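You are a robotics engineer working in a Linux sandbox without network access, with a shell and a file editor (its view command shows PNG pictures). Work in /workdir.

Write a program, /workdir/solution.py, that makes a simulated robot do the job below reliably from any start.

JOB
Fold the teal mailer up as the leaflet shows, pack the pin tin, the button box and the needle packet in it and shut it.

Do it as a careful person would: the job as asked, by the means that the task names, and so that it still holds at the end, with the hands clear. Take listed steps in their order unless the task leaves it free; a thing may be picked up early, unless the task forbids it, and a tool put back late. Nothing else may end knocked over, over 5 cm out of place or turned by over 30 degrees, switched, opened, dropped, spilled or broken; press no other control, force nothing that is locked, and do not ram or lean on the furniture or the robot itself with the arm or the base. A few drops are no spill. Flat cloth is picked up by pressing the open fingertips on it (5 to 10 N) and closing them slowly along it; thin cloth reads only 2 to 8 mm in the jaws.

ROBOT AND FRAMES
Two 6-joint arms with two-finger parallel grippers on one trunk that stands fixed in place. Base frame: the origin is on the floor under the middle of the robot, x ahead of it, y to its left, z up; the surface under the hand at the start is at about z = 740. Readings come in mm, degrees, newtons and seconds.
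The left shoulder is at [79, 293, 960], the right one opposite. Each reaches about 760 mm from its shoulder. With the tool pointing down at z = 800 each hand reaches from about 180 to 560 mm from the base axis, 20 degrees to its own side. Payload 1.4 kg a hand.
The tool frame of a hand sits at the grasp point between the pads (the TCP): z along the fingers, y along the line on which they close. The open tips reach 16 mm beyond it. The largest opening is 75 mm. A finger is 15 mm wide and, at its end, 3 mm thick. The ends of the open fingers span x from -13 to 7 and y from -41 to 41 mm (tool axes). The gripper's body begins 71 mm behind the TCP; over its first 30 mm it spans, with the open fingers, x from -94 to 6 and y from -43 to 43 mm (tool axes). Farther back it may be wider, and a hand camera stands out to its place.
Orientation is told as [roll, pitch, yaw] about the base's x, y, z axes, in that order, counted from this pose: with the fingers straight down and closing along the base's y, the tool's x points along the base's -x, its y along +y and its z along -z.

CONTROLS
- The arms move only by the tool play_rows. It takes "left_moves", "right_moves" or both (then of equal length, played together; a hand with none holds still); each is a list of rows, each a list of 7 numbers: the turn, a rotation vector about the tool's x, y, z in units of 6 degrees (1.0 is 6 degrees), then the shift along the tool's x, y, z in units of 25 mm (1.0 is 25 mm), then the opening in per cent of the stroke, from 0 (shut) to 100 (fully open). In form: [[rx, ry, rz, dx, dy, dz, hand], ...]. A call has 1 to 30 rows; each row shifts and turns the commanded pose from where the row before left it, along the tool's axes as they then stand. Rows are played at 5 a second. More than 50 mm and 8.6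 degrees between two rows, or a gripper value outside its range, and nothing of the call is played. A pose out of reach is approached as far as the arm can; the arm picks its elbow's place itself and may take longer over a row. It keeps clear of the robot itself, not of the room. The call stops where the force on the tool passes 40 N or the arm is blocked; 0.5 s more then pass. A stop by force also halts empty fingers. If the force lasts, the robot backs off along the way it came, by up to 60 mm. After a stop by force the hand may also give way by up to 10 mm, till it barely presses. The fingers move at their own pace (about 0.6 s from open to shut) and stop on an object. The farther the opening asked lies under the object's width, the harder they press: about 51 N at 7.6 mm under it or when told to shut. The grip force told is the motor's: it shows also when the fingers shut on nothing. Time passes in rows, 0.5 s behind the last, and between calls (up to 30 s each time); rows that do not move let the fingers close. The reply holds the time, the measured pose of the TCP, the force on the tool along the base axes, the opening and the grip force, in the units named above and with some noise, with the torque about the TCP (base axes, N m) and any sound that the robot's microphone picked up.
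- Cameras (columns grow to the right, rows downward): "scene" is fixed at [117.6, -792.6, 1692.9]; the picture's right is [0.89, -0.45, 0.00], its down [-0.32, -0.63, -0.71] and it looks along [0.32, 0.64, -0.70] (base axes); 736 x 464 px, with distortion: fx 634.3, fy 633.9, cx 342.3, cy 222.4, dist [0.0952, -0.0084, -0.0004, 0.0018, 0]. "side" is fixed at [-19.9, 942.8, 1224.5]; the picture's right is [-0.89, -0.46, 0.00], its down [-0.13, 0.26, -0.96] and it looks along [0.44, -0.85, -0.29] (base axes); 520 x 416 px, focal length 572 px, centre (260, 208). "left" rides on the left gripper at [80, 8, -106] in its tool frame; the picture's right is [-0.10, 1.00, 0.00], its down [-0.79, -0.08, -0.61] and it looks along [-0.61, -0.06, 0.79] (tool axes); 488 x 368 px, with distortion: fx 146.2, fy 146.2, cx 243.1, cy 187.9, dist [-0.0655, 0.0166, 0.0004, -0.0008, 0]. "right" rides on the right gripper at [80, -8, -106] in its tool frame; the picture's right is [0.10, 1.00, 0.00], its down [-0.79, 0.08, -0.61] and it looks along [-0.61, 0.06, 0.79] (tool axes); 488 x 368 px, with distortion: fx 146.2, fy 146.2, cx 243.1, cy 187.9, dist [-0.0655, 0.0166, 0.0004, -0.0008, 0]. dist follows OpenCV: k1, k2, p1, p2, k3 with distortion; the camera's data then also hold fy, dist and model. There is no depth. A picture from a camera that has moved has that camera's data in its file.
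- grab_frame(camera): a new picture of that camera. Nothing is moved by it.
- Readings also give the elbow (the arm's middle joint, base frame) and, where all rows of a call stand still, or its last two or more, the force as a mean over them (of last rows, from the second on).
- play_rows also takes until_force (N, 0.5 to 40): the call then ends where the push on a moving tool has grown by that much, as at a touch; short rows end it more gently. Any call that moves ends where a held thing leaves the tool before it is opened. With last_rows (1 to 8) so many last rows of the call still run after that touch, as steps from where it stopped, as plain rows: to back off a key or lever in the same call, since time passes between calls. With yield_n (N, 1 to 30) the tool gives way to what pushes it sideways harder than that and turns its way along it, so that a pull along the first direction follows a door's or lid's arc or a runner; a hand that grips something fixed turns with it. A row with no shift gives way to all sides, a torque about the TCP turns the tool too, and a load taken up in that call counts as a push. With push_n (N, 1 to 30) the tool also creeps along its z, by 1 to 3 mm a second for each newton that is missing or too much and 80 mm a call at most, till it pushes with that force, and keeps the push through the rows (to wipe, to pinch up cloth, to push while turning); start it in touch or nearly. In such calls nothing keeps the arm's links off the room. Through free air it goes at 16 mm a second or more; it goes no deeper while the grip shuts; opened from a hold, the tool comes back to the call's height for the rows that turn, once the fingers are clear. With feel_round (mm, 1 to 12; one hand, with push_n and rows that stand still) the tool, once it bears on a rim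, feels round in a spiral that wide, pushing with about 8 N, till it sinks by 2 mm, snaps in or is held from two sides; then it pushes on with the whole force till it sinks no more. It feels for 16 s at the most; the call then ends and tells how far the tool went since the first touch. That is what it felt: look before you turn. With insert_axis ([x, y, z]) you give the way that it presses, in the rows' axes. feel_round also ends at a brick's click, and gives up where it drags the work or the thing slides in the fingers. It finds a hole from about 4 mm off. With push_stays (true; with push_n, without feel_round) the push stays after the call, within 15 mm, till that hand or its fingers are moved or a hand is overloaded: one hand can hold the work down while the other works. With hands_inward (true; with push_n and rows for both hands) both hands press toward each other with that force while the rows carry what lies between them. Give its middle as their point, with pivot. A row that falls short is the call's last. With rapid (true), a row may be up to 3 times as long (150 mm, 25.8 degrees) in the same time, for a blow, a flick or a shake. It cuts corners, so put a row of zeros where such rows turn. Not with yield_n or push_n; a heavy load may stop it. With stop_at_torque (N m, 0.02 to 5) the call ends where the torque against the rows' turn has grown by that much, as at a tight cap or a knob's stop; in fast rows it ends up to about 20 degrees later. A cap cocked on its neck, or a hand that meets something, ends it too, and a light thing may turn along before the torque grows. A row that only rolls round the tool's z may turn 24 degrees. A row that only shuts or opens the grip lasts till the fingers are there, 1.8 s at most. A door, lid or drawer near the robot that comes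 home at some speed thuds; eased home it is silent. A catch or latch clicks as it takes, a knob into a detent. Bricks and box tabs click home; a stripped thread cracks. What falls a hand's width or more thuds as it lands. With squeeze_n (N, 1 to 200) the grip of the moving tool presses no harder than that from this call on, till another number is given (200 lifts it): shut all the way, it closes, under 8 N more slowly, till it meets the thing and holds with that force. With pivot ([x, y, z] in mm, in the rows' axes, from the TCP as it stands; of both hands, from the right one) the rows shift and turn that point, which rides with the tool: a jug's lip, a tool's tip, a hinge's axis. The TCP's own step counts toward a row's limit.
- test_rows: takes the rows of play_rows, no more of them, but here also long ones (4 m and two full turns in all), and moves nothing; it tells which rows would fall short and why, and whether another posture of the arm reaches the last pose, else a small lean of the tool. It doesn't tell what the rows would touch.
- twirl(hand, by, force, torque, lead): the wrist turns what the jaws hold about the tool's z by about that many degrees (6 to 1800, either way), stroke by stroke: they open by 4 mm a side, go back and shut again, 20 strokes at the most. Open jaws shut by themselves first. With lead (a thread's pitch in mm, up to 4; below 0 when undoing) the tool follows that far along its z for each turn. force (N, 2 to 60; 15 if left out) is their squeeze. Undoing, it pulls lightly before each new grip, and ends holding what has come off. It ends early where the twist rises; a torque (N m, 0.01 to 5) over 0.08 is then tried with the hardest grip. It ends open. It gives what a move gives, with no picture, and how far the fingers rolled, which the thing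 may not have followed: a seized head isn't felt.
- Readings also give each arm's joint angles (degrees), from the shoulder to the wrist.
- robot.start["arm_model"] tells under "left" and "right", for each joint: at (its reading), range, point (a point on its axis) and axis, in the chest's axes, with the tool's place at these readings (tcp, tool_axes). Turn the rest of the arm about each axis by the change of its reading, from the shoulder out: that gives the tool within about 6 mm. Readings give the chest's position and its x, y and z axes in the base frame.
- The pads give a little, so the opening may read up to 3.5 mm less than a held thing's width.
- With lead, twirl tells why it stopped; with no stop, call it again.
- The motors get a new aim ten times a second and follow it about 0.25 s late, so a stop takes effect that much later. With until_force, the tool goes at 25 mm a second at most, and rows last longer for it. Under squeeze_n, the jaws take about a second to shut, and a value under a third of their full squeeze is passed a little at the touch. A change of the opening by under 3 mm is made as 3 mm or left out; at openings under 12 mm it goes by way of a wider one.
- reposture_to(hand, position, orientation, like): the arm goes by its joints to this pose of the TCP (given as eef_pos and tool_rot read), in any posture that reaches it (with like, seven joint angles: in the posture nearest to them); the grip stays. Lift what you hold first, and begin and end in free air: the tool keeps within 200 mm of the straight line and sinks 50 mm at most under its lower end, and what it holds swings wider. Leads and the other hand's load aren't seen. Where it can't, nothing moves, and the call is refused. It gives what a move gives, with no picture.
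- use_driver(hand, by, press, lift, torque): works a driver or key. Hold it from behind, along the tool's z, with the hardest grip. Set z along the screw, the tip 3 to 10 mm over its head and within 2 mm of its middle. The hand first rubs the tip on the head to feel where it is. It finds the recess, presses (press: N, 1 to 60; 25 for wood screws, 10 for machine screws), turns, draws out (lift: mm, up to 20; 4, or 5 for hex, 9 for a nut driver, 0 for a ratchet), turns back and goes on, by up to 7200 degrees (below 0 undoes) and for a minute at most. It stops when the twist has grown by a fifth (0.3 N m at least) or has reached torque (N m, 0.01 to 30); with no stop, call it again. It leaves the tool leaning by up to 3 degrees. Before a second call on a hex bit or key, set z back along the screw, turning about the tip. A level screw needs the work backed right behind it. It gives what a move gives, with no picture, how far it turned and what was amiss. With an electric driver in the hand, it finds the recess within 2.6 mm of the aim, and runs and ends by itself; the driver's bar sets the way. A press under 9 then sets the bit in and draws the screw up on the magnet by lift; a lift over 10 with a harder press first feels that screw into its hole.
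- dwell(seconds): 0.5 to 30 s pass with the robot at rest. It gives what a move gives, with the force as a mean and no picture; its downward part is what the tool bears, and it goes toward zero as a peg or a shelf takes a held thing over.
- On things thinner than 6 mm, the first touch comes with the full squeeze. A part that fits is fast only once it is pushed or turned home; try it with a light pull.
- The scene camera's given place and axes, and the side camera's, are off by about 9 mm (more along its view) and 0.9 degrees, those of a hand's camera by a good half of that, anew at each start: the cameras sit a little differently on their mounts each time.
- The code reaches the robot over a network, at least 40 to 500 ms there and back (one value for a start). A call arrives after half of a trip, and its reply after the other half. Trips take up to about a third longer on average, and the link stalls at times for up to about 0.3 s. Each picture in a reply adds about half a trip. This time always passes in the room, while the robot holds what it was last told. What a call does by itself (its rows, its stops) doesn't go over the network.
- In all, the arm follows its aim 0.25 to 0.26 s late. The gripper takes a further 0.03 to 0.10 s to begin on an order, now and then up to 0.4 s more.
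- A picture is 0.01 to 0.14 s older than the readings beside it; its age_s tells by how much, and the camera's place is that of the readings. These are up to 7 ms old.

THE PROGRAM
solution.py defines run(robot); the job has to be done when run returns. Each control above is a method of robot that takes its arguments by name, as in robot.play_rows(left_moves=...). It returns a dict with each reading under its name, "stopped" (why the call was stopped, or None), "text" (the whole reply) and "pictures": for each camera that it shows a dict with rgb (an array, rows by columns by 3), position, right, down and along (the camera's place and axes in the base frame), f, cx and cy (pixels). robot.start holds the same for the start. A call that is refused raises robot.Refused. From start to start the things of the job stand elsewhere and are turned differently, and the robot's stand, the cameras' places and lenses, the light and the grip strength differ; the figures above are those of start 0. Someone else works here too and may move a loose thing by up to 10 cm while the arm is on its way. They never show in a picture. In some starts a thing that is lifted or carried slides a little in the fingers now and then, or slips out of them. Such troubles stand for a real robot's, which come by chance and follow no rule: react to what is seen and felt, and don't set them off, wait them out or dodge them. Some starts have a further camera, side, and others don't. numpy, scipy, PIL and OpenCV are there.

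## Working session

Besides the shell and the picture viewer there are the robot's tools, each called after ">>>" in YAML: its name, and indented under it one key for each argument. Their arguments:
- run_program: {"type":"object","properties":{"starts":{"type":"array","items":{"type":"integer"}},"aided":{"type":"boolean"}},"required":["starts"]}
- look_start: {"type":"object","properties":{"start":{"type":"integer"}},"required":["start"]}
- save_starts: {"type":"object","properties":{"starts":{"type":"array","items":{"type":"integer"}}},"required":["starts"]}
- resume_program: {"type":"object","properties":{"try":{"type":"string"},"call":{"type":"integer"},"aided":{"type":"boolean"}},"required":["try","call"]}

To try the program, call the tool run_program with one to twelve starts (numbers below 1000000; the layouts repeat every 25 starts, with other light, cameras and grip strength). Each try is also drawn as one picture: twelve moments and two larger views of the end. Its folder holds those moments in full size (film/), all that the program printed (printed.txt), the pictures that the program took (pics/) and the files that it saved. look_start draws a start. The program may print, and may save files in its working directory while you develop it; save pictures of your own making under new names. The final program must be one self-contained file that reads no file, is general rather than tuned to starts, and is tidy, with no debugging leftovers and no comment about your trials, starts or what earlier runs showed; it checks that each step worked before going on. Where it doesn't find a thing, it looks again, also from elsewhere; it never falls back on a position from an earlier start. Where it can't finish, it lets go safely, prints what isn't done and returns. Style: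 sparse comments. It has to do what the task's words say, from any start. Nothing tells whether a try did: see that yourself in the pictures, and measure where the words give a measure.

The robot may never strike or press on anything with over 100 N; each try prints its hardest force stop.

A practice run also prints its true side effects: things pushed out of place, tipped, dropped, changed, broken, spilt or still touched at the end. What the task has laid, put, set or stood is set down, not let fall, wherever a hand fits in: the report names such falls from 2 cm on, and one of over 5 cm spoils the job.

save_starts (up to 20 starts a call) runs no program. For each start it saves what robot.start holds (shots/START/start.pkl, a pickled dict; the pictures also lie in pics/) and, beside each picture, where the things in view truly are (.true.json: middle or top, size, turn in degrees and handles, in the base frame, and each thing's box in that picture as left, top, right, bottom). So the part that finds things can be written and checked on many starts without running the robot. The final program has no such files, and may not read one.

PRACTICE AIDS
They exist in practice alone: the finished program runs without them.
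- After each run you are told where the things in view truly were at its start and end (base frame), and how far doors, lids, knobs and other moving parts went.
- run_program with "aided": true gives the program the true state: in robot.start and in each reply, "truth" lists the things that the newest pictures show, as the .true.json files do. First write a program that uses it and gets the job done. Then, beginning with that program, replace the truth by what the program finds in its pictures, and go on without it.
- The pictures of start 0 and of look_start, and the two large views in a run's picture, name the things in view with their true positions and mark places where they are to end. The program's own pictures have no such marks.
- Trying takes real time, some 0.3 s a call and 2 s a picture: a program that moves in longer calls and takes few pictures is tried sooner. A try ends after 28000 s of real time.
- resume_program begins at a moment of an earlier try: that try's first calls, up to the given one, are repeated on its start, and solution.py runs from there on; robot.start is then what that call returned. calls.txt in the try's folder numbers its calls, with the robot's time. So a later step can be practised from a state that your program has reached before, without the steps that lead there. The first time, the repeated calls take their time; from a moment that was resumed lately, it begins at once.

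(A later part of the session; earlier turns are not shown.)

```bash
cd /workdir && cat src/c_shapes.py src/d_vision.py
```

```text
# ---------------------------------------------------------------- shapes

def arc(x, y, radius, start, end):
    return [(x + radius * c, y + radius * s) for c, s in zip(*cos_sin(np.linspace(start, end, 5)))]


def blank_panels():
    """For each panel of the flat blank: parent, a point on its crease, the crease's axis, outline."""
    def symmetric(half):
        return np.r_[half, np.multiply(half, (-1, 1))[::-1]]

    panels = {
        "floor": (None, None, None, symmetric([(78.3, -46.5), (78.3, 46.5)])),
        "front": ("floor", -46.5 * Y, -X, symmetric(arc(0, -101.5, 10.6, 80, 0) + [(75, -101.5), (75, -46.5)])),
        "back": ("floor", 46.5 * Y, X, symmetric([(75, 46.5), (75, 101.5)])),
        "lid": ("back", 101.5 * Y, X, symmetric([(67, 101.5), (67, 191.3)])),
        "tuck": ("lid", 191.3 * Y, X, symmetric([(62.5, 191.3)] + arc(40.5, 218, 22, 0, 90))),
    }
    ear = np.array([(75, 50), (114, 50), (117.2, 53.5), (117.2, 83.5), (92, 98.6), (75, 99.2)])
    for side in (1, -1):
        for name, parent, outline in (
                ("front ear", "front", ear * (1, -1)),
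                ("back ear", "back", ear),
                ("outer wall", "floor", [(78.3, -48), (133.4, -48), (133.4, 48), (78.3, 48)]),
                ("wall top", ("outer wall", side), [(133.4, -43.9), (140.2, -43.9), (140.2, 43.9), (133.4, 43.9)]),
                ("inner wall", ("wall top", side), [(140.2, -43.9), (193, -41), (193, 41), (140.2, 43.9)]),
                ("wing", "lid", [(67, 103.5), (80, 107), (95, 118.5), (105, 129), (113, 143), (113, 169), (67, 185)])):
            panels[name, side] = (parent, side * outline[0][0] * X, -side * Y, np.multiply(outline, (side, 1)))
    return panels


PANELS = blank_panels()
SLOT = {name: 5 + i for i, name in enumerate(PANELS) if i}
FLAPS = [name for name in PANELS if name == "tuck" or name[0].endswith(("ear", "wing"))]

CREASE_RANGES = np.transpose([(-48, 135) if name in FLAPS else (-60, 92) if name == "lid" else (-2, 100) for name in SLOT])


class Shape:
    """Faces on rigid parts. A state is x, y, z, yaw, two tilts and any crease angles."""

    def __init__(self, colour, faces):
        self.colour = colour
        outlines = [np.concatenate([np.linspace(a, b, 1 + int(np.linalg.norm(b - a) / 5), endpoint=False)
                                    for a, b in zip(corners, np.roll(corners, -1, 0))]) for _, corners in faces]
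        counts = [len(outline) for outline in outlines]
        self.local = np.pad(np.concatenate(outlines), ((0, 0), (0, 1)), constant_values=1)
        self.part = np.repeat([part for part, _ in faces], counts)
        self.faces = np.split(np.arange(sum(counts)), np.cumsum(counts)[:-1])
        self.next = np.concatenate([np.roll(face, -1) for face in self.faces])

    def frames(self, state):
        return [placement(state)]

    def bounded(self, state):
        return state

    def points(self, state, chosen=slice(None)):
        return np.einsum("nij,nj->ni", np.array(self.frames(state))[self.part[chosen], :3], self.local[chosen])

    def likeness(self, state, view):
        evidence = view.evidence[self.colour]
        return cv2.sumElems(cv2.bitwise_and(evidence, evidence, mask=view.render(self, state)[0]))[0]


class Mailer(Shape):
    MAP_ORIGIN = 250

    def __init__(self):
        faces, self.map = [], np.full((2 * self.MAP_ORIGIN,) * 2, 255, np.uint8)
        for part, (*_, outline) in enumerate(PANELS.values()):
            corners = np.pad(outline[::int(np.sign(cv2.contourArea(outline.astype(np.float32), True)))], ((0, 0), (0, 1)))
            faces += [(part, corners + Z * CARD / 2), (part, corners[::-1] - Z * CARD / 2)]
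            cv2.fillPoly(self.map, [np.round(outline[:, ::-1] + self.MAP_ORIGIN).astype(np.int32)], part)
        super().__init__("teal", faces)
        self.filling = [np.pad(8.0 * np.argwhere(self.map[::8, ::8] == part) - self.MAP_ORIGIN, ((0, 0), (0, 1)))
                        for part in range(len(PANELS))]
        along = (self.local[self.next] - self.local)[:, :3]
        on_flap = np.isin(self.part, [SLOT[name] - 5 for name in FLAPS]) & (self.local[:, 1] != PANELS["tuck"][1][1])
        self.cut = np.flatnonzero(on_flap & (self.local[:, 2] > 0) & (abs(along[:, 0]) > abs(along[:, 1])))
        self.cut_middles = np.c_[self.local[self.cut, :2] + along[self.cut, :2] / 2, np.tile([0, 1], (len(self.cut), 1))]
        self.cut_areas = np.cross(along[self.cut], Z) * CARD

    def likeness(self, state, view):
        """Also counts the flaps' cut edges, whose brown flutes stand out where teal lies behind teal."""
        frames, eye = np.array(self.frames(state)), view.camera[:3, 3]
        points = np.einsum("nij,nj->ni", frames[self.part[self.cut], :3], self.cut_middles)
        areas = np.einsum("nij,nj->ni", frames[self.part[self.cut], :3, :3], self.cut_areas)
        sizes = (areas * (eye - points)).sum(1).clip(0) * view.lens["f"] ** 2 / np.linalg.norm(eye - points, axis=1) ** 3
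        local = np.array([apply(inv(frame), np.r_[points, [eye]]) for frame in frames])
        rays = local[:, -1:] - local[:, :-1]
        share = -local[:, :-1, 2:] / (rays[..., 2:] + 1e-9)
        i, j = np.moveaxis((local[:, :-1] + share * rays + self.MAP_ORIGIN)[..., :2].clip(0, len(self.map) - 1).astype(int), -1, 0)
        hidden = ((self.map[i, j] == np.arange(len(frames))[:, None]) & (abs(share[..., 0] - 0.51) < 0.49)).any(0)
        return super().likeness(state, view) + 5 * (sizes * ~hidden) @ sample(view.flutes, view.project(points)[None])[0]

    def frames(self, state):
        frames = {"floor": placement(state)}
        for name, slot in SLOT.items():
            parent, point, axis, _ = PANELS[name]
            frames[name] = frames[parent] @ turn(axis * state[slot], point)
        return list(frames.values())

    def bounded(self, state):
        return np.r_[state[:6], state[6:].clip(*CREASE_RANGES)]

    def frame(self, state, name):
        return self.frames(state)[list(PANELS).index(name)]

    def cloud(self, state):
        return np.vstack([self.points(state)] + [apply(*pair) for pair in zip(self.frames(state), self.filling)])


class Item(Shape):
    HEIGHT = 16.0

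    def __init__(self, name, colour, length, width, place):
        self.name, self.length, self.width, self.place = name, length, width, place
        top = np.array([[1, 1, 1], [-1, 1, 1], [-1, -1, 1], [1, -1, 1]]) * [length, width, self.HEIGHT] / 2
        foot = top * [1, 1, -1]
        sides = [np.array([top[i - 1], foot[i - 1], foot[i], top[i]]) for i in range(4)]
        super().__init__(colour, [(0, corners) for corners in [top] + sides])
        self.state = None


def finger_shape(width):
    faces = []
    for side in (1, -1):
        edge = [[6.3, side * (width / 2 + out), z] for out, z in ((0, 12.4), (1.5, 12.4), (6.3, -15), (15, -36), (0, -36))]
        pad = [[x, side * width / 2, z] for x, z in ((6.3, 12.4), (6.3, -36), (-41.6, -36), (-18.4, 0.5), (-7, 12.4))]
        faces += [(0, np.array(edge[::-side])), (0, np.array(pad[::-side]))]
    return Shape("dark", faces)


def placement(state):
    return pose(state[:3], [state[4], state[5], 0]) @ turn(Z * state[3])


def state_of(T):
    yaw = np.degrees(np.arctan2(T[1, 0] - T[0, 1], T[0, 0] + T[1, 1]))
    return np.r_[T[:3, 3], yaw, rotvec_of(T @ turn(-Z * yaw))[:2]]


def flat_state(x, y, yaw):
    return np.r_[x, y, TABLE + CARD / 2, yaw, np.zeros(2 + len(SLOT))]


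def creased(state, angles):
    state = state.copy()
    state[[SLOT[name] for name in angles]] = list(angles.values())
    return state


MAILER = Mailer()
FLAT = np.zeros(6 + len(SLOT))


# ---------------------------------------------------------------- vision

def chroma(rgb):
    scale = rgb.max(-1) + 10
    return (rgb[..., 0] - rgb[..., 1]) / scale, (rgb[..., 1] - rgb[..., 2]) / scale


def sample(image, pixels):
    pixels = pixels.astype(np.float32)
    return cv2.remap(image, pixels[..., 0], pixels[..., 1], cv2.INTER_LINEAR)


class View:
    """A hand camera's picture. Its evidence is 1 on a colour, -1 on bare wood and 0 elsewhere."""

    def __init__(self, arm, picture):
        self.arm, self.lens, self.joints, self.reading = arm, picture, arm.joints, arm.reading
        self.rgb = picture["rgb"].astype(np.float32)
        self.camera = self.camera_with(arm.errors)
        smooth = cv2.GaussianBlur(self.rgb, (0, 0), 0.7)
        red, yellow = chroma(smooth)
        self.yellowness = yellow
        teal = (red < -0.13) & (abs(yellow - 0.07) < 0.19)
        wood = (red > 0.04) & (yellow > 0.11) & (yellow < 0.35)
        dark = (smooth[..., 0] < 0.42 * np.median(smooth[wood | (red == red.max())][:, 0])) & (red > -0.06) & (yellow > -0.1)
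        wood &= ~dark
        masks = {"teal": teal, "dark": dark, "red": (red > 0.42) & (yellow < 0.15), "blue": yellow < -0.17,
                 "yellow": (yellow > 0.38) & (abs(red - 0.19) < 0.17)}
        ridges = (cv2.morphologyEx(red, cv2.MORPH_TOPHAT, np.ones((7, 7))) / 0.2).clip(0, 1)
        self.flutes = cv2.GaussianBlur(ridges - np.float32(0.3) * teal, (0, 0), 0.8)
        self.evidence = {colour: np.float32(mask) - (~mask & (wood | teal)) for colour, mask in masks.items()}

    def camera_with(self, errors):
        return self.arm.corrected(self.reading, self.joints, errors) @ self.arm.mount @ pose(errors[6:9], errors[9:12])

    def project(self, points):
        local = apply(inv(self.camera), points)
        x, y = np.moveaxis(local[..., :2] / np.maximum(local[..., 2:], 5), -1, 0)
        k1, k2, p1, p2, k3 = self.lens.get("dist", np.zeros(5))
        r = np.minimum(x * x + y * y, 9)
        gain = 1 + r * (k1 + r * (k2 + r * k3))
        x, y = x * gain + 2 * p1 * x * y + p2 * (r + 2 * x * x), y * gain + p1 * (r + 2 * y * y) + 2 * p2 * x * y
        focal = self.lens["f"], self.lens.get("fy", self.lens["f"])
        return np.clip(np.stack([x, y], -1) * focal + (self.lens["cx"], self.lens["cy"]), -3000, 3000)

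    def render(self, shape, state):
        """Mask of the shape, its outline pixels and the indices of those that face the camera."""
        pixels = self.project(shape.points(state))
        mask = np.zeros(self.rgb.shape[:2], np.uint8)
        facing = [face for face in shape.faces if cv2.contourArea(pixels[face].astype(np.float32), True) < 0]
        for face in facing:
            cv2.fillPoly(mask, [np.round(pixels[face] * 16).astype(np.int32)], 1, shift=4)
        return mask, pixels, np.concatenate(facing + [np.zeros(0, int)])

    def edges(self, shape, state, reach):
        """Silhouette points, their outward normals and how far out the picture's edge lies (nan if unseen)."""
        mask, pixels, chosen = self.render(shape, state)
        along = pixels[shape.next[chosen]] - pixels[chosen]
        length = np.linalg.norm(along, axis=1, keepdims=True) + 1e-9
        middle, normals = pixels[chosen] + along / 2, along[:, ::-1] * (-1, 1) / length
        framed = (middle > 4).all(1) & (middle < np.array(mask.shape[::-1]) - 5).all(1)
        keep = framed & (length[:, 0] > 0.8) & (np.linalg.norm(shape.points(state, chosen) - self.camera[:3, 3], axis=1) > 95)
        if keep.any():
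            keep &= sample(mask, middle[:, None] + normals[:, None] * [[2], [4]]).sum(1) == 0
        chosen, middle, normals = chosen[keep], middle[keep], normals[keep]
        if not len(chosen):
            return chosen, normals, np.zeros(0)
        offsets, half = np.arange(-reach - 2.5, reach + 2.6, 0.5), 5
        lines = middle[:, None] + normals[:, None] * offsets[:, None]
        evidence, rgb = sample(self.evidence[shape.colour], lines), sample(self.rgb, lines)
        windows = np.lib.stride_tricks.sliding_window_view(rgb, 2 * half + 1, axis=1)
        contrast = windows[..., 0] - windows[..., -1]
        cover = np.einsum("nkcw,nkc->nkw", windows - windows[..., -1:], contrast) / ((contrast**2).sum(-1) + 1)[..., None]
        shift = (np.clip(cover, 0, 1).sum(-1) - half - 0.5) / 2
        crossing = (evidence[:, :-2 * half] > 0.6) & (evidence[:, 2 * half:] < -0.6) & (abs(shift) < 0.6)
        gaps = np.where(crossing, offsets[half:-half] + shift, np.inf)
        gaps = gaps[np.arange(len(gaps)), abs(gaps).argmin(1)]
        hidden = (abs(evidence[:, [len(offsets) // 2 - half, len(offsets) // 2 + half]]) < 0.3).any(1)
        return chosen, normals, np.where(np.isinf(gaps) & hidden, np.nan, gaps)


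def overlap(shape, state, views):
    return sum(shape.likeness(state, view) for view in views)


def climb(shape, state, steps, views, scales=(1, 0.5, 0.25), least_gain=0):
    """Coarse search for the state that covers most of the shape's colour."""
    best = overlap(shape, state, views)
    moves = np.eye(len(state))[list(steps)] * np.array(list(steps.values()))[:, None]
    for scale in scales:
        for _ in range(8):
            before = best
            for move in np.r_[moves, -moves] * scale:
                moved = shape.bounded(state + move)
                score = overlap(shape, moved, views)
                if score > best + least_gain:
                    best, state = score, moved
            if best == before:
                break
    return best, state


def scan(state, name, hope, views):
    """The state with the best angle for one flap; where the pictures tell nothing, that is the one hoped for."""
    def score(angle):
        return overlap(MAILER, creased(state, {name: angle}), views) - 8 * np.log1p(((angle - hope) / 15) ** 2)

    rough = max(range(-48, 135, 4), key=score)
    return creased(state, {name: max(range(rough - 3, rough + 4), key=score)})


class Fit:
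    """Least-squares match of a shape's silhouette to the pictures' edges, under a prior."""

    def __init__(self, shape, state, spread, views, prior=None, reaches=(9, 6, 4, 3, 2, 2)):
        prior = state if prior is None else prior
        free = np.flatnonzero(spread)
        stiffness = np.diag(spread[free] ** -2.0)
        self.state, self.camera = state.copy(), views[0].camera
        for reach in reaches:
            rows, gaps = [], []
            for view in views:
                chosen, normals, seen = view.edges(shape, self.state, reach)
                ends = np.r_[chosen, shape.next[chosen]]
                motion = slopes(lambda s: view.project(shape.points(s, ends)), self.state, free)
                rows.append(np.einsum("enik,ni->nk", motion.reshape(2, -1, 2, len(free)), normals) / 2)
                gaps.append(seen)
            rows, gaps = np.concatenate(rows), np.concatenate(gaps)
            found = np.isfinite(gaps)
            rows, misses, noise = rows[found], np.zeros(found.sum()), max(0.5, reach / 4)
            for _ in range(5):
                weighted = rows.T / (noise**2 + misses**2) / 3
                self.information = weighted @ rows + stiffness
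                change = np.linalg.solve(self.information,
                                         weighted @ gaps[found] + stiffness @ (prior - self.state)[free])
                misses = gaps[found] - rows @ change
            self.state[free] += change
            self.state = shape.bounded(self.state)
        self.matched = int((abs(misses) < 1.5).sum())
        self.quality = self.matched / max(1, (~np.isnan(gaps)).sum())


GRID = np.stack(np.meshgrid(np.arange(60, 960, 4.0), np.arange(-760, 520, 4.0), [TABLE], indexing="ij"), -1)[:, :, 0]


def blobs(view, colour, height):
    """Middle and area of each patch of a colour, as if it lay at this height over the table."""
    seen = sample(view.evidence[colour], view.project(GRID + Z * height)) > 0.5
    count, labels = cv2.connectedComponents(cv2.morphologyEx(seen.astype(np.uint8), cv2.MORPH_CLOSE, np.ones((3, 3))))
    return sorted(((16.0 * (labels == i).sum(), *GRID[labels == i].mean(0)[:2]) for i in range(1, count)), reverse=True)


def top_view(views, images, height=0):
    """One layer on the grid for each picture, masked where it doesn't show that place."""
    layers = []
    for view, image in zip(views, images):
        pixels, rays = view.project(GRID + Z * height), apply(inv(view.camera), GRID)
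        seen = (pixels > 2).all(-1) & (pixels < np.array(image.shape[::-1]) - 3).all(-1)
        seen &= (rays[..., 2] > 0.45 * np.linalg.norm(rays, axis=-1)) & (sample(view.evidence["dark"], pixels) < 0.5)
        layers.append(np.ma.array(sample(image, pixels), mask=~seen))
    return np.ma.array(layers)


def find_table(views, blank):
    """Limits of the free table top: near edge, leaflet (for each y of the grid), left end and reels."""
    xs, ys = GRID[:, 0, 0], GRID[0, :, 1]
    x, y = apply(placement(blank), 45 * Y)[:2]
    wood = top_view(views, [-view.evidence["teal"] for view in views])
    tint = top_view(views, [view.yellowness for view in views])
    around = np.hypot(GRID[..., 0] - x, GRID[..., 1] - y) < 230
    for layer, bare in zip(tint, wood):
        layer -= np.ma.median(layer[around & (bare.filled(0) > 0.9)])
    tint, wood = np.ma.median(tint, axis=0), wood.mean(0).filled(0)
    covered = sum((top_view(views, [view.evidence[colour] for view in views], 8) > 0.5).mean(0).filled(0)
                  for colour in ("red", "yellow", "blue"))
    covered = cv2.dilate(np.uint8((covered > 0.3) & (GRID[..., 1] > y)), np.ones((5, 5))) > 0
    covered |= cKDTree(MAILER.cloud(blank)).query(GRID)[0] < 14

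    def step(profile, places, low, high):
        rise = np.convolve(profile, np.repeat([1, -1], 4), "same")
        return places[np.where((places > low) & (places < high), rise, -np.inf).argmax()] - 2

    tint = np.ma.array(tint.clip(-0.1, 0), mask=tint.mask | covered)
    near = step(np.ma.median(tint[:, abs(ys - y) < 300], axis=1).filled(-0.1), xs, 110, x)
    rows = (xs > near + 20) & (xs < near + 340)
    left_end = step(-np.ma.median(tint[rows], axis=0).filled(-0.1), ys, y + 150, 450)
    blocked = ~covered & ((wood < 0.5) | (tint.filled(-1) < -0.09))
    right_end = ys[(blocked[rows].mean(0) > 0.2) & (ys < y - 130) | (ys == ys[0])].max() + 24
    blocked &= (GRID[..., 0] > x + 130) & (ys > right_end) & (ys < left_end - 15)
    far = np.where(binary_opening(blocked, np.ones((4, 4))), GRID[..., 0], xs[-1]).min(0) - 6
    return near, minimum_filter1d(far, 9), left_end, right_end


def find_item(item, views, table, height=0):
    """State of an item that lies at this height on a part of the grid, or None."""
    votes = top_view(views, [view.evidence[item.colour] for view in views], height + 12) > 0.5
    density = cv2.blur(votes.mean(0).filled(0) * table, (7, 7))
    i, j = np.unravel_index(density.argmax(), density.shape)
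    views = [view for view, seen in zip(views, votes.filled(False)) if seen[i - 3:i + 4, j - 3:j + 4].sum() > 20]
    if not views:
        return None
    views = sorted(views, key=lambda view: np.linalg.norm(view.camera[:3, 3] - GRID[i, j]))[:3]
    starts = [np.r_[GRID[i, j] + Z * (height + item.HEIGHT / 2), yaw, 0, 0] for yaw in (0, 45, 90, 135)]
    rough = max((climb(item, s, {0: 6, 1: 6, 3: 15}, views) for s in starts), key=lambda t: t[0])[1]
    fit = Fit(item, rough, np.array([10, 10, 0, 15, 0, 0]), views, reaches=(4, 3, 2, 2))
    return fit.state if fit.matched > 10 and fit.quality > 0.5 else None


def find_blank(view):
    """Rough state of the flat blank from one picture, or None."""
    patches = blobs(view, "teal", 0)
    if not patches or patches[0][0] < 30000:
        return None
    starts = [flat_state(*(patches[0][1:] - apply(turn(Z * yaw), 45 * Y)[:2]), yaw) for yaw in range(0, 360, 20)]
    tries = sorted((climb(MAILER, s, {0: 24, 1: 24, 3: 10}, [view], [1]) for s in starts), key=lambda t: -t[0])
    return max((climb(MAILER, s, {0: 12, 1: 12, 3: 5}, [view]) for _, s in tries[:5]), key=lambda t: t[0])[1]


def find_fingertips(arm, views):
    """Where the middle of the open fingertips lies in the camera's frame, or None."""
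    mount = arm.mount @ pose(arm.errors[6:9], arm.errors[9:12])
    views = [copy.copy(view) for view in views]
    for view in views:
        view.camera = mount
    fit = Fit(finger_shape(arm.width), np.zeros(6), np.array([5, 5, 5, 0.3, 0.3, 0.3]), views)
    return apply(inv(mount) @ placement(fit.state), TIP) if fit.matched > 20 * len(views) else None


def calibrate(arms, sightings):
    """Joint offsets and camera mounts from sightings (view, fit, rest) of the flat blank.

    Sightings with the same `rest` saw the blank in the same place. Returns its last place.
    """
    x = np.r_[arms[0].errors, arms[1].errors, np.zeros(3 + 3 * sightings[-1][2])]
    for _, fit, rest in sightings:
        x[36 + 3 * rest:][:3] = fit.state[[0, 1, 3]]
    spread = np.r_[2 * [0.5, 0.5, 0.5, 3, 2, 3, 4, 4, 7, 0.4, 0.4, 0.4, 2, 2, 2, 0.4, 0.4, 0.2], np.full(len(x) - 36, 1e4)]
    for attempt in range(5):
        information, pull = np.diag(spread**-2.0), -x / spread**2
        for view, fit, rest in sightings:
            def miss(v):
                state = state_of(fit.camera @ inv(view.camera_with(v)) @ placement(flat_state(*v[18:])))
                return wrap(state - fit.state[:6])

            slots = np.r_[18 * arms.index(view.arm) + np.arange(18), 36 + 3 * rest + np.arange(3)]
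            error, rows = miss(x[slots]), slopes(miss, x[slots])
            weight = np.linalg.inv(np.linalg.inv(fit.information) + 0.12**2 * rows[:, :6] @ rows[:, :6].T)
            if attempt > 1:
                weight /= 1 + (error @ weight @ error / 30) ** 2
            information[np.ix_(slots, slots)] += rows.T @ weight @ rows
            pull[slots] -= rows.T @ weight @ error
        for i, arm in enumerate(arms):
            def tip_miss(v):
                return apply(inv(arm.mount @ pose(v[:3], v[3:])), TIP) - arm.tip_in_camera

            if arm.tip_in_camera is not None:
                slots = 18 * i + np.arange(6, 12)
                rows = slopes(tip_miss, x[slots])
                information[np.ix_(slots, slots)] += rows.T @ rows / 0.5**2
                pull[slots] -= rows.T @ tip_miss(x[slots]) / 0.5**2
        x += np.linalg.solve(information, pull)
    for arm, errors in zip(arms, (x[:18], x[18:36])):
        arm.errors, arm.base = errors, arm.base_with(errors)
    for view, *_ in sightings:
        view.camera = view.camera_with(view.arm.errors)
    return flat_state(*x[-3:])
```

```bash
cd /workdir && cat src/e_rig.py src/f_poses.py
```

```text
# ---------------------------------------------------------------- motion

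JOINT_WEIGHTS = np.array([1, 1, 1, 1, 1, 0.5])


class Rig:
    """Moves both arms by true poses and keeps them clear of the room and of each other."""

    def __init__(self, robot):
        self.robot = robot
        self.arms = self.left, self.right = [Arm(name, robot.start) for name in ("left", "right")]
        self.left.other, self.right.other = self.right, self.left
        self.random = np.random.default_rng(1)
        self.near, self.far, self.left_end, self.right_end = 0.0, np.full(GRID.shape[1], 520.0), 0.0, 1e3
        self.middle, self.platform, self.berth = 0.0, np.array([186.0, 872.0]), 5
        self.clicks = 0
        self.settle()

    def note(self, reply):
        for arm in self.arms:
            arm.reply = reply
        return self.listen(reply)

    def listen(self, reply):
        self.clicks += bool(re.search(r"heard:.*click", reply["text"]))
        return reply

    def settle(self):
        for arm in self.arms:
            arm.aim = arm.pose

    def wait(self, seconds):
        self.note(self.robot.dwell(seconds=seconds))

    def picture(self, arm):
        return View(arm, self.listen(self.robot.grab_frame(camera=arm.name))["pictures"][arm.name])

    def move(self, arm, poses, opening=None, step=20, rest=1):
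        """Goes through the poses. A single opening is set at once, a list of them along the way."""
        poses = np.reshape(poses, (-1, 4, 4))
        if opening is not None and not np.ndim(opening):
            arm.opening, opening = opening, None
        self.play([{arm: (T, arm.opening if opening is None else opening[i])} for i, T in enumerate(poses)], step, rest)

    def move_both(self, legs, step=20, rest=1):
        self.play([{arm: (T, arm.opening) for arm, T in leg.items()} for leg in legs], step, rest)

    def jaws(self, arm, opening, rest=3):
        self.move(arm, arm.aim, opening, rest=rest)

    def play(self, legs, step, rest):
        rows, reached, leg_of_row = {arm: [] for arm in self.arms}, {arm: [] for arm in self.arms}, []
        for index, leg in enumerate(legs):
            goals = {arm: leg.get(arm, (arm.aim, arm.opening)) for arm in self.arms}
            commands = {arm: arm.aim_at(goals[arm][0]) for arm in self.arms}
            changes = [inv(arm.command) @ commands[arm] for arm in self.arms]
            count = 1 + int(max(max(np.linalg.norm(D[:3, 3]) / step, np.linalg.norm(rotvec_of(D)) / min(8, 0.7 * step))
                                for D in changes))
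            for arm in self.arms:
                path = [blend(arm.command, commands[arm], t) for t in np.linspace(0, 1, count + 1)]
                for A, B, opening in zip(path, path[1:], np.linspace(arm.opening, goals[arm][1], count + 1)[1:]):
                    D = inv(A) @ B
                    rows[arm].append(np.r_[rotvec_of(D) / 6, D[:3, 3] / 25, min(100, opening / 0.75)].tolist())
                    reached[arm].append((B, opening))
                arm.command, arm.opening = commands[arm], goals[arm][1]
            leg_of_row += [index] * count
        for arm in self.arms:
            rows[arm] += [[0] * 6 + rows[arm][-1][6:]] * rest
        for first in range(0, len(leg_of_row) + rest, 30):
            moves = {arm.name + "_moves": rows[arm][first:first + 30] for arm in self.arms}
            reply = self.note(self.robot.play_rows(**moves))
            stop, short = reply["stopped"], re.findall(r"(\w+) hand out of reach", reply["text"])
            if stop or short:
                number = re.search(r"row (\d+)", stop or "")
                row = min(first + (int(number[1]) if number else 30), len(leg_of_row)) - 1
                for arm in self.arms:
                    arm.command, arm.opening = reached[arm][row]
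                    if stop or arm.name in short:
                        arm.command = arm.reading
                if stop and "left the tool" in stop:
                    return self.play(legs[leg_of_row[row]:], step, rest)
                self.platform += 8 * ("robot's body" in reply["text"])
                self.berth += 8 * ("other arm" in reply["text"])
                self.settle()
                raise Setback(stop or "a pose is out of reach")

    def table_margins(self, points):
        """Room between points and the leaflet, the reels and the robot's platform."""
        x, y, z = points[:, :3].T
        return [np.interp(y, GRID[0, :, 1], self.far) + 0.3 * (z - TABLE) - x,
                np.maximum(y - self.right_end, z - TABLE - 90),
                np.maximum((points[:, [0, 2]] - self.platform).max(1), np.minimum(x - 86, 785 - z))]

    def margins(self, arm, T, opening, other, things):
        """Room left at a pose; `other` are the other arm's spheres, `things` a tree of points to keep off."""
        spheres = arm.spheres(T, opening)
        centres, index = spheres[:, :3], np.arange(len(spheres))
        housing = np.linalg.norm(centres - apply(arm.mirror, SHOULDER - 20 * Z), axis=1) - 90
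        gaps = self.table_margins(centres) + [
            np.where(index < len(index) - 20, housing, np.inf),
            np.where(index < 24, np.inf, centres[:, 2] - TABLE + 8),
            (cdist(centres, other[:, :3]) - other[:, 3]).min(1) - self.berth,
            things.query(centres, distance_upper_bound=120)[0]]
        return np.r_[(gaps - spheres[:, 3]).min(1), 3 * arm.solve(T)[1]]

    def clearance(self, arm, poses, opening, things):
        other = arm.other.spheres(arm.other.pose, arm.other.opening)
        return min(self.margins(arm, T, opening, other, things).min() for T in poses)

    def things(self):
        return cKDTree(np.zeros((1, 3)))

    def travel(self, arm, goal, opening=None):
        """Goes to a pose through free air, by the first route that leaves room."""
        opening = arm.opening if opening is None else opening
        widest, things = max(opening, arm.opening), self.things()
        wanted = min(20, self.clearance(arm, [arm.aim, goal], widest, things) - 2)

        def joints(T):
            return np.clip(arm.solve(T)[0], *(LIMITS.T + arm.errors[:6] + [[5], [-5]]))

        def route(lift_from, lift_to, by_home):
            stops = [raised(arm.aim, lift_from)] * (lift_from > 0) + [self.home_pose(arm)] * by_home
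            stops = [arm.solve(arm.aim)[0], *map(joints, stops + [raised(goal, lift_to)] * (lift_to > 0)), arm.solve(goal)[0]]
            return [arm.forward(q) for a, b in zip(stops, stops[1:])
                    for q in np.linspace(a, b, 2 + int((abs(b - a) / [4, 4, 5, 7, 7, 8]).max()))[1:]]

        best = -np.inf, None
        for choice in sorted(np.ndindex(4, 4, 2), key=lambda c: c[0] + c[1] + 2.5 * c[2]):
            poses = route(50 * choice[0], 50 * choice[1], choice[2])
            best = max(best, (self.clearance(arm, poses, widest, things), poses), key=lambda option: option[0])
            if best[0] >= wanted:
                break
        self.move(arm, best[1], opening, step=40)
        arm.true_up()

    def home_pose(self, arm):
        return tool([330, self.middle + 300 * arm.side, 905], lean(8, 8 * arm.side), 0.6 * arm.side * Y - X)

    def go_home(self, arm):
        if not np.allclose(arm.aim, self.home_pose(arm), atol=0.2):
            self.travel(arm, self.home_pose(arm))

    def viewpoints(self, arm, target, distance, count):
        """Poses from which the hand's camera sees the target over its fingers, with their joint angles."""
        options, things = [], self.things()
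        for _ in range(4000):
            T = tool(np.zeros(3), lean(*self.random.uniform(-40, 40, 2)), np.array([*self.random.normal(size=2), 0]))
            camera = T @ arm.mount
            sight = camera[:3, :3] @ unit(self.random.uniform([-0.5, -0.6, 1], [0.5, -0.2, 1]))
            T = pose(target - camera[:3, 3] - sight * distance * self.random.uniform(0.85, 1.2)) @ T
            if sight[2] < -0.7 and arm.solve(T)[1] > 10 and self.clearance(arm, [T], 75, things) > 25:
                options.append(T)
                if len(options) == count:
                    break
        options = options or [self.home_pose(arm)]
        return options, np.array([arm.solve(T)[0] for T in options]) * JOINT_WEIGHTS

    def tour(self, arm, target, distance, count):
        """Viewpoints that differ as much as they can."""
        options, angles = self.viewpoints(arm, target, distance, 12 * count)
        taken = []
        while len(taken) < min(count, len(options)):
            taken.append(cdist(angles, angles[taken] if taken else [angles.mean(0)]).min(1).argmax())
        return [options[i] for i in sorted(taken, key=lambda i: angles[i, 5])]

    def share_shown(self, arm, T, points):
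        """The share of the points that the hand's camera sees, past its own fingers and the other arm."""
        camera, other = T @ arm.mount, arm.other.spheres(arm.other.pose, arm.other.opening)[::3]
        local, centres = apply(inv(camera), points), apply(inv(camera), other[:, :3])
        u, v = (local[:, :2] / local[:, 2:].clip(1)).T
        nearest = (centres @ local.T / (local**2).sum(1)).clip(0, 1)[..., None] * local
        hidden = (np.linalg.norm(nearest - centres[:, None], axis=2) < other[:, 3:] + 7).any(0)
        return np.mean((abs(u) < 1.6) & (v > -1.2) & (v < (1.3 * abs(u) - 0.55).clip(-0.15, 1.2)) & ~hidden)

    def glances(self, arm, points, distance, like, count=3, merit=lambda eye: 0):
        """Pictures of some points: first a good one from a posture like the given one, then from elsewhere."""
        target = points.mean(0)
        options, angles = self.viewpoints(arm, target, distance, 60)
        eyes = np.array([(T @ arm.mount)[:3, 3] for T in options])
        scores = np.array([self.share_shown(arm, T, points) + merit(eye) + 0.4 * unit(eye - target)[2]
                           - 0.3 * np.linalg.norm(eye - target) / distance for T, eye in zip(options, eyes)])
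        scores -= (1 - cdist(eyes, points).min(1) / 160).clip(0)
        scores -= np.linalg.norm(angles - arm.solve(like)[0] * JOINT_WEIGHTS, axis=1) / 700
        for _ in range(count):
            best = scores.argmax()
            self.travel(arm, options[best])
            yield self.picture(arm)
            scores -= 0.5 * np.exp(-((np.linalg.norm(eyes - eyes[best], axis=1) / 130) ** 2))


# ---------------------------------------------------------------- hand poses in the mailer's frame

WALL, LID, TUCK = 55.0, 89.8, 48.7
LID_REACH = 67.0  # from the lid's crease to the fingertips that hold it
CORNER = np.array([7.0, 0.0, 16.0])


def across_crease(origin, outward, out, height, leaning, sideways=0, at=TIP):
    """Pose in the upright plane across a long crease, with the wrist leaning outward."""
    c, s = cos_sin(leaning)
    return tool(origin + outward * out + Z * height, -Z * c - outward * s, X, np.zeros(3)) @ turn(-Y * sideways) @ pose(-at)


def behind(out, height, leaning):
    return across_crease(46.5 * Y, Y, out, height, leaning, 10, CORNER)


def before(out, height, leaning):
    return across_crease(25 * X - 46.5 * Y, -Y, out, height, leaning)


def tuck_lift_path(overlap):
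    """A fingertip that bears on the tuck's edge takes it up by friction."""
    path = [behind(WALL + LID + TUCK + 3 - overlap, height, 0) for height in (-4.5, -1.5)]
    for rise, leaning in ((8, 8), (18, 22), (30, 35), (45, 45), (60, 48), (75, 48)):
        (out, height), angle = chain_end([WALL, LID, TUCK - overlap], rise * np.array([0.48, 0.39, 0.13]))
        path.append(behind(out + 3, height - 1.5, leaning))
    return path


def lid_grip(back, slope, reach=LID_REACH):
    return behind(*chain_end([WALL, reach], [back, slope - back])[0], 90 - slope)


def lid_push(back):
    """The held lid drives the back wall; a slight pull keeps the two from buckling while they are in line."""
    c, s = cos_sin(back)
    slope = np.interp(back, [5, 40, 100, 135], [27, 37, 62, 75])
    return lid_grip(back, slope, LID_REACH + 2 * (back < 90)), np.array([0, -s, c])


def front_grip(angle, reach=30):
    return before(*np.multiply(reach, cos_sin(angle)), 90 - angle)


def front_push(angle):
    c, s = cos_sin(angle)
    return before(44 * c + 3 * s, 44 * s - 3 * c, 52), np.array([0, s, c])


def wall_grip(side, leaning=50):
    return tool([26 * side, -46.5, 35], lean(leaning * side, 0), side * X)


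def ear_push(wall, side, angle):
    """Shut fingers that touch an ear's outer face, and the way they push."""
    def late(first, last):
        return np.interp(angle, [60, 120], [first, last])

    name = (wall + " ear", side)
    frame = MAILER.frame(creased(FLAT, {wall: 90 if wall == "front" else late(88, 78), name: angle}), name)
    if wall == "front":
        T = tool(apply(frame, [105 * side, -46.5 - late(20, 16), 0]), lean(52 * side, late(0, 12)), side * X)
    else:  # low on the ear, or its foot jams on the floor; slim side toward the lid's wing
        tip = apply(frame, [(108 if angle < 80 else 105) * side, 46.5 + late(11, 16), 0])
        T = tool(tip, lean(32 * side, late(10, -8)), 0.15 * Y - side * X)
    points = apply(inv(frame) @ T, finger_points(0, range(0, 66, 2), 2))
    outline = PANELS[name][3].astype(np.float32)
    depth = max(z for x, y, z in points if cv2.pointPolygonTest(outline, (x, y), False) >= 0)
    return pose(-frame[:3, 2] * (depth + CARD / 2)) @ T, frame[:3, 2]


def back_ear_grip(side, back):
    return tool(apply(turn(X * (back - 90)), [0, -22, 27]) + [75 * side, 46.5, 0], lean(4 * side, 7), Y)


def beside(side, out, y, height, leaning, opening=0, finger=1):
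    """Pose over a side flap with the upper (1) or the lower (-1) finger's tip at a point."""
    c, s = np.multiply(finger * (opening / 2 + 1.5), cos_sin(leaning))
    return tool([side * (out + c), y, height - s], lean(side * leaning, 0), Y)


def under_side(side):
    return [beside(side, 210, -15, 6, 45), beside(side, 176, -15, 6, 48)]


def side_path(side):
    """Poses and openings: the upper finger rolls the inner wall in while the lower one raises the outer."""
    path = []
    for outer, roll, leaning, opening in ((12, 6, 52, 0), (30, 14, 55, 0), (45, 20, 56, 10), (60, 28, 58, 35),
                                          (75, 36, 58, 50), (88, 45, 58, 52)):
        (out, height), angle = chain_end([55.1, 6.8, 33], [outer, roll / 2, roll / 2])
        c, s = cos_sin(angle)
        y = np.interp(outer, [12, 60], [-10, 18])
        path.append((beside(side, 78.3 + out + 3 * s, y, height - 3 * c, leaning, opening), opening))
    for height, leaning, opening in ((40, 45, 52), (38, 30, 50), (36, 15, 46), (34, 0, 40), (30, 0, 34), (26, 0, 28)):
        path.append((beside(side, 80, 18, height, leaning, opening, -1), opening))
    return path


def side_entry(side):
    """The way in at a wall that has been rolled before: the lower finger raises it, however far it has sprung open."""
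    return [(beside(side, out, y, height, 58, opening, -1), opening)
            for out, y, height, opening in ((185, -10, 12, 70), (112, 10, 14, 74), (82, 18, 39, 52))]


def side_angles(side, *angles):
    return {(name, side): angle for name, angle in zip(("outer wall", "wall top", "inner wall"), angles)}


def astride(side, height):
    return tool([75 * side, 18, height], -Z, Y)


def on_side(side):
    """Shut fingers on a side wall's top, turned so that their tips lie across it."""
    return tool([72 * side, 12, 57], -Z, Y - side * X)


def lid_frame(back, lid):
    return MAILER.frame(creased(FLAT, {"back": back, "lid": lid}), "lid") @ pose(101.5 * Y)


def wing_grip(side, back, lid, angle):
    outward = apply(turn(-side * Y * angle), side * X)
    c, s = cos_sin(20)
    return lid_frame(back, lid) @ tool([67 * side, 50, 0] + 29 * outward, -Y * c - outward * s, -outward)


def tuck_grip(side, back, lid, angle):
    c, s = cos_sin(33)
    return lid_frame(back, lid) @ pose(LID * Y, X * angle) @ tool([12 * side, 28, 0], -Y * c - side * X * s, side * X)


def wedge(side, lift, tilt, opening):
    """Pose with one fingertip on the lid's top, which stands at `lift`, and the other before the tuck."""
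    (c, s), (c_side, s_side) = cos_sin(lift + tilt), cos_sin(30)
    point = apply(lid_frame(90, 90 - lift), [10, LID - 26, -CARD / 2]) - np.array([0, s, c]) * opening / 2
    return tool(point, np.array([-side * s_side, c * c_side, -s * c_side]), side * X)


def wedge_opening(tilt, tuck):
    """The opening at which the second finger bends the tuck to this angle."""
    (c, s), (c_tuck, s_tuck) = cos_sin(tilt), cos_sin(180 - tuck - tilt)
    return (1.5 + (26 * c - 1.5 * s) * s_tuck) / c_tuck + 26 * s + 1.5 * c


def item_grip(yaw, leaning):
    """Pose in an item's frame; at yaw 0 and 180 the fingers close across its width."""
    return turn(Z * yaw) @ tool([0, 0, 3 + 7 * abs(cos_sin(leaning)[1]) - Item.HEIGHT / 2], lean(leaning, 0), X)


def packing_pose(item, x, y, yaw=0):
    """The hand with an item on the mailer's floor, tilted so that it leans away from the near wall."""
    tilt = 13 * np.sign(y)
    height = (CARD + item.HEIGHT + item.width * abs(cos_sin(tilt)[1])) / 2
    return pose([x, y, height], Z * yaw) @ turn(X * tilt) @ item_grip(0, 22)
```

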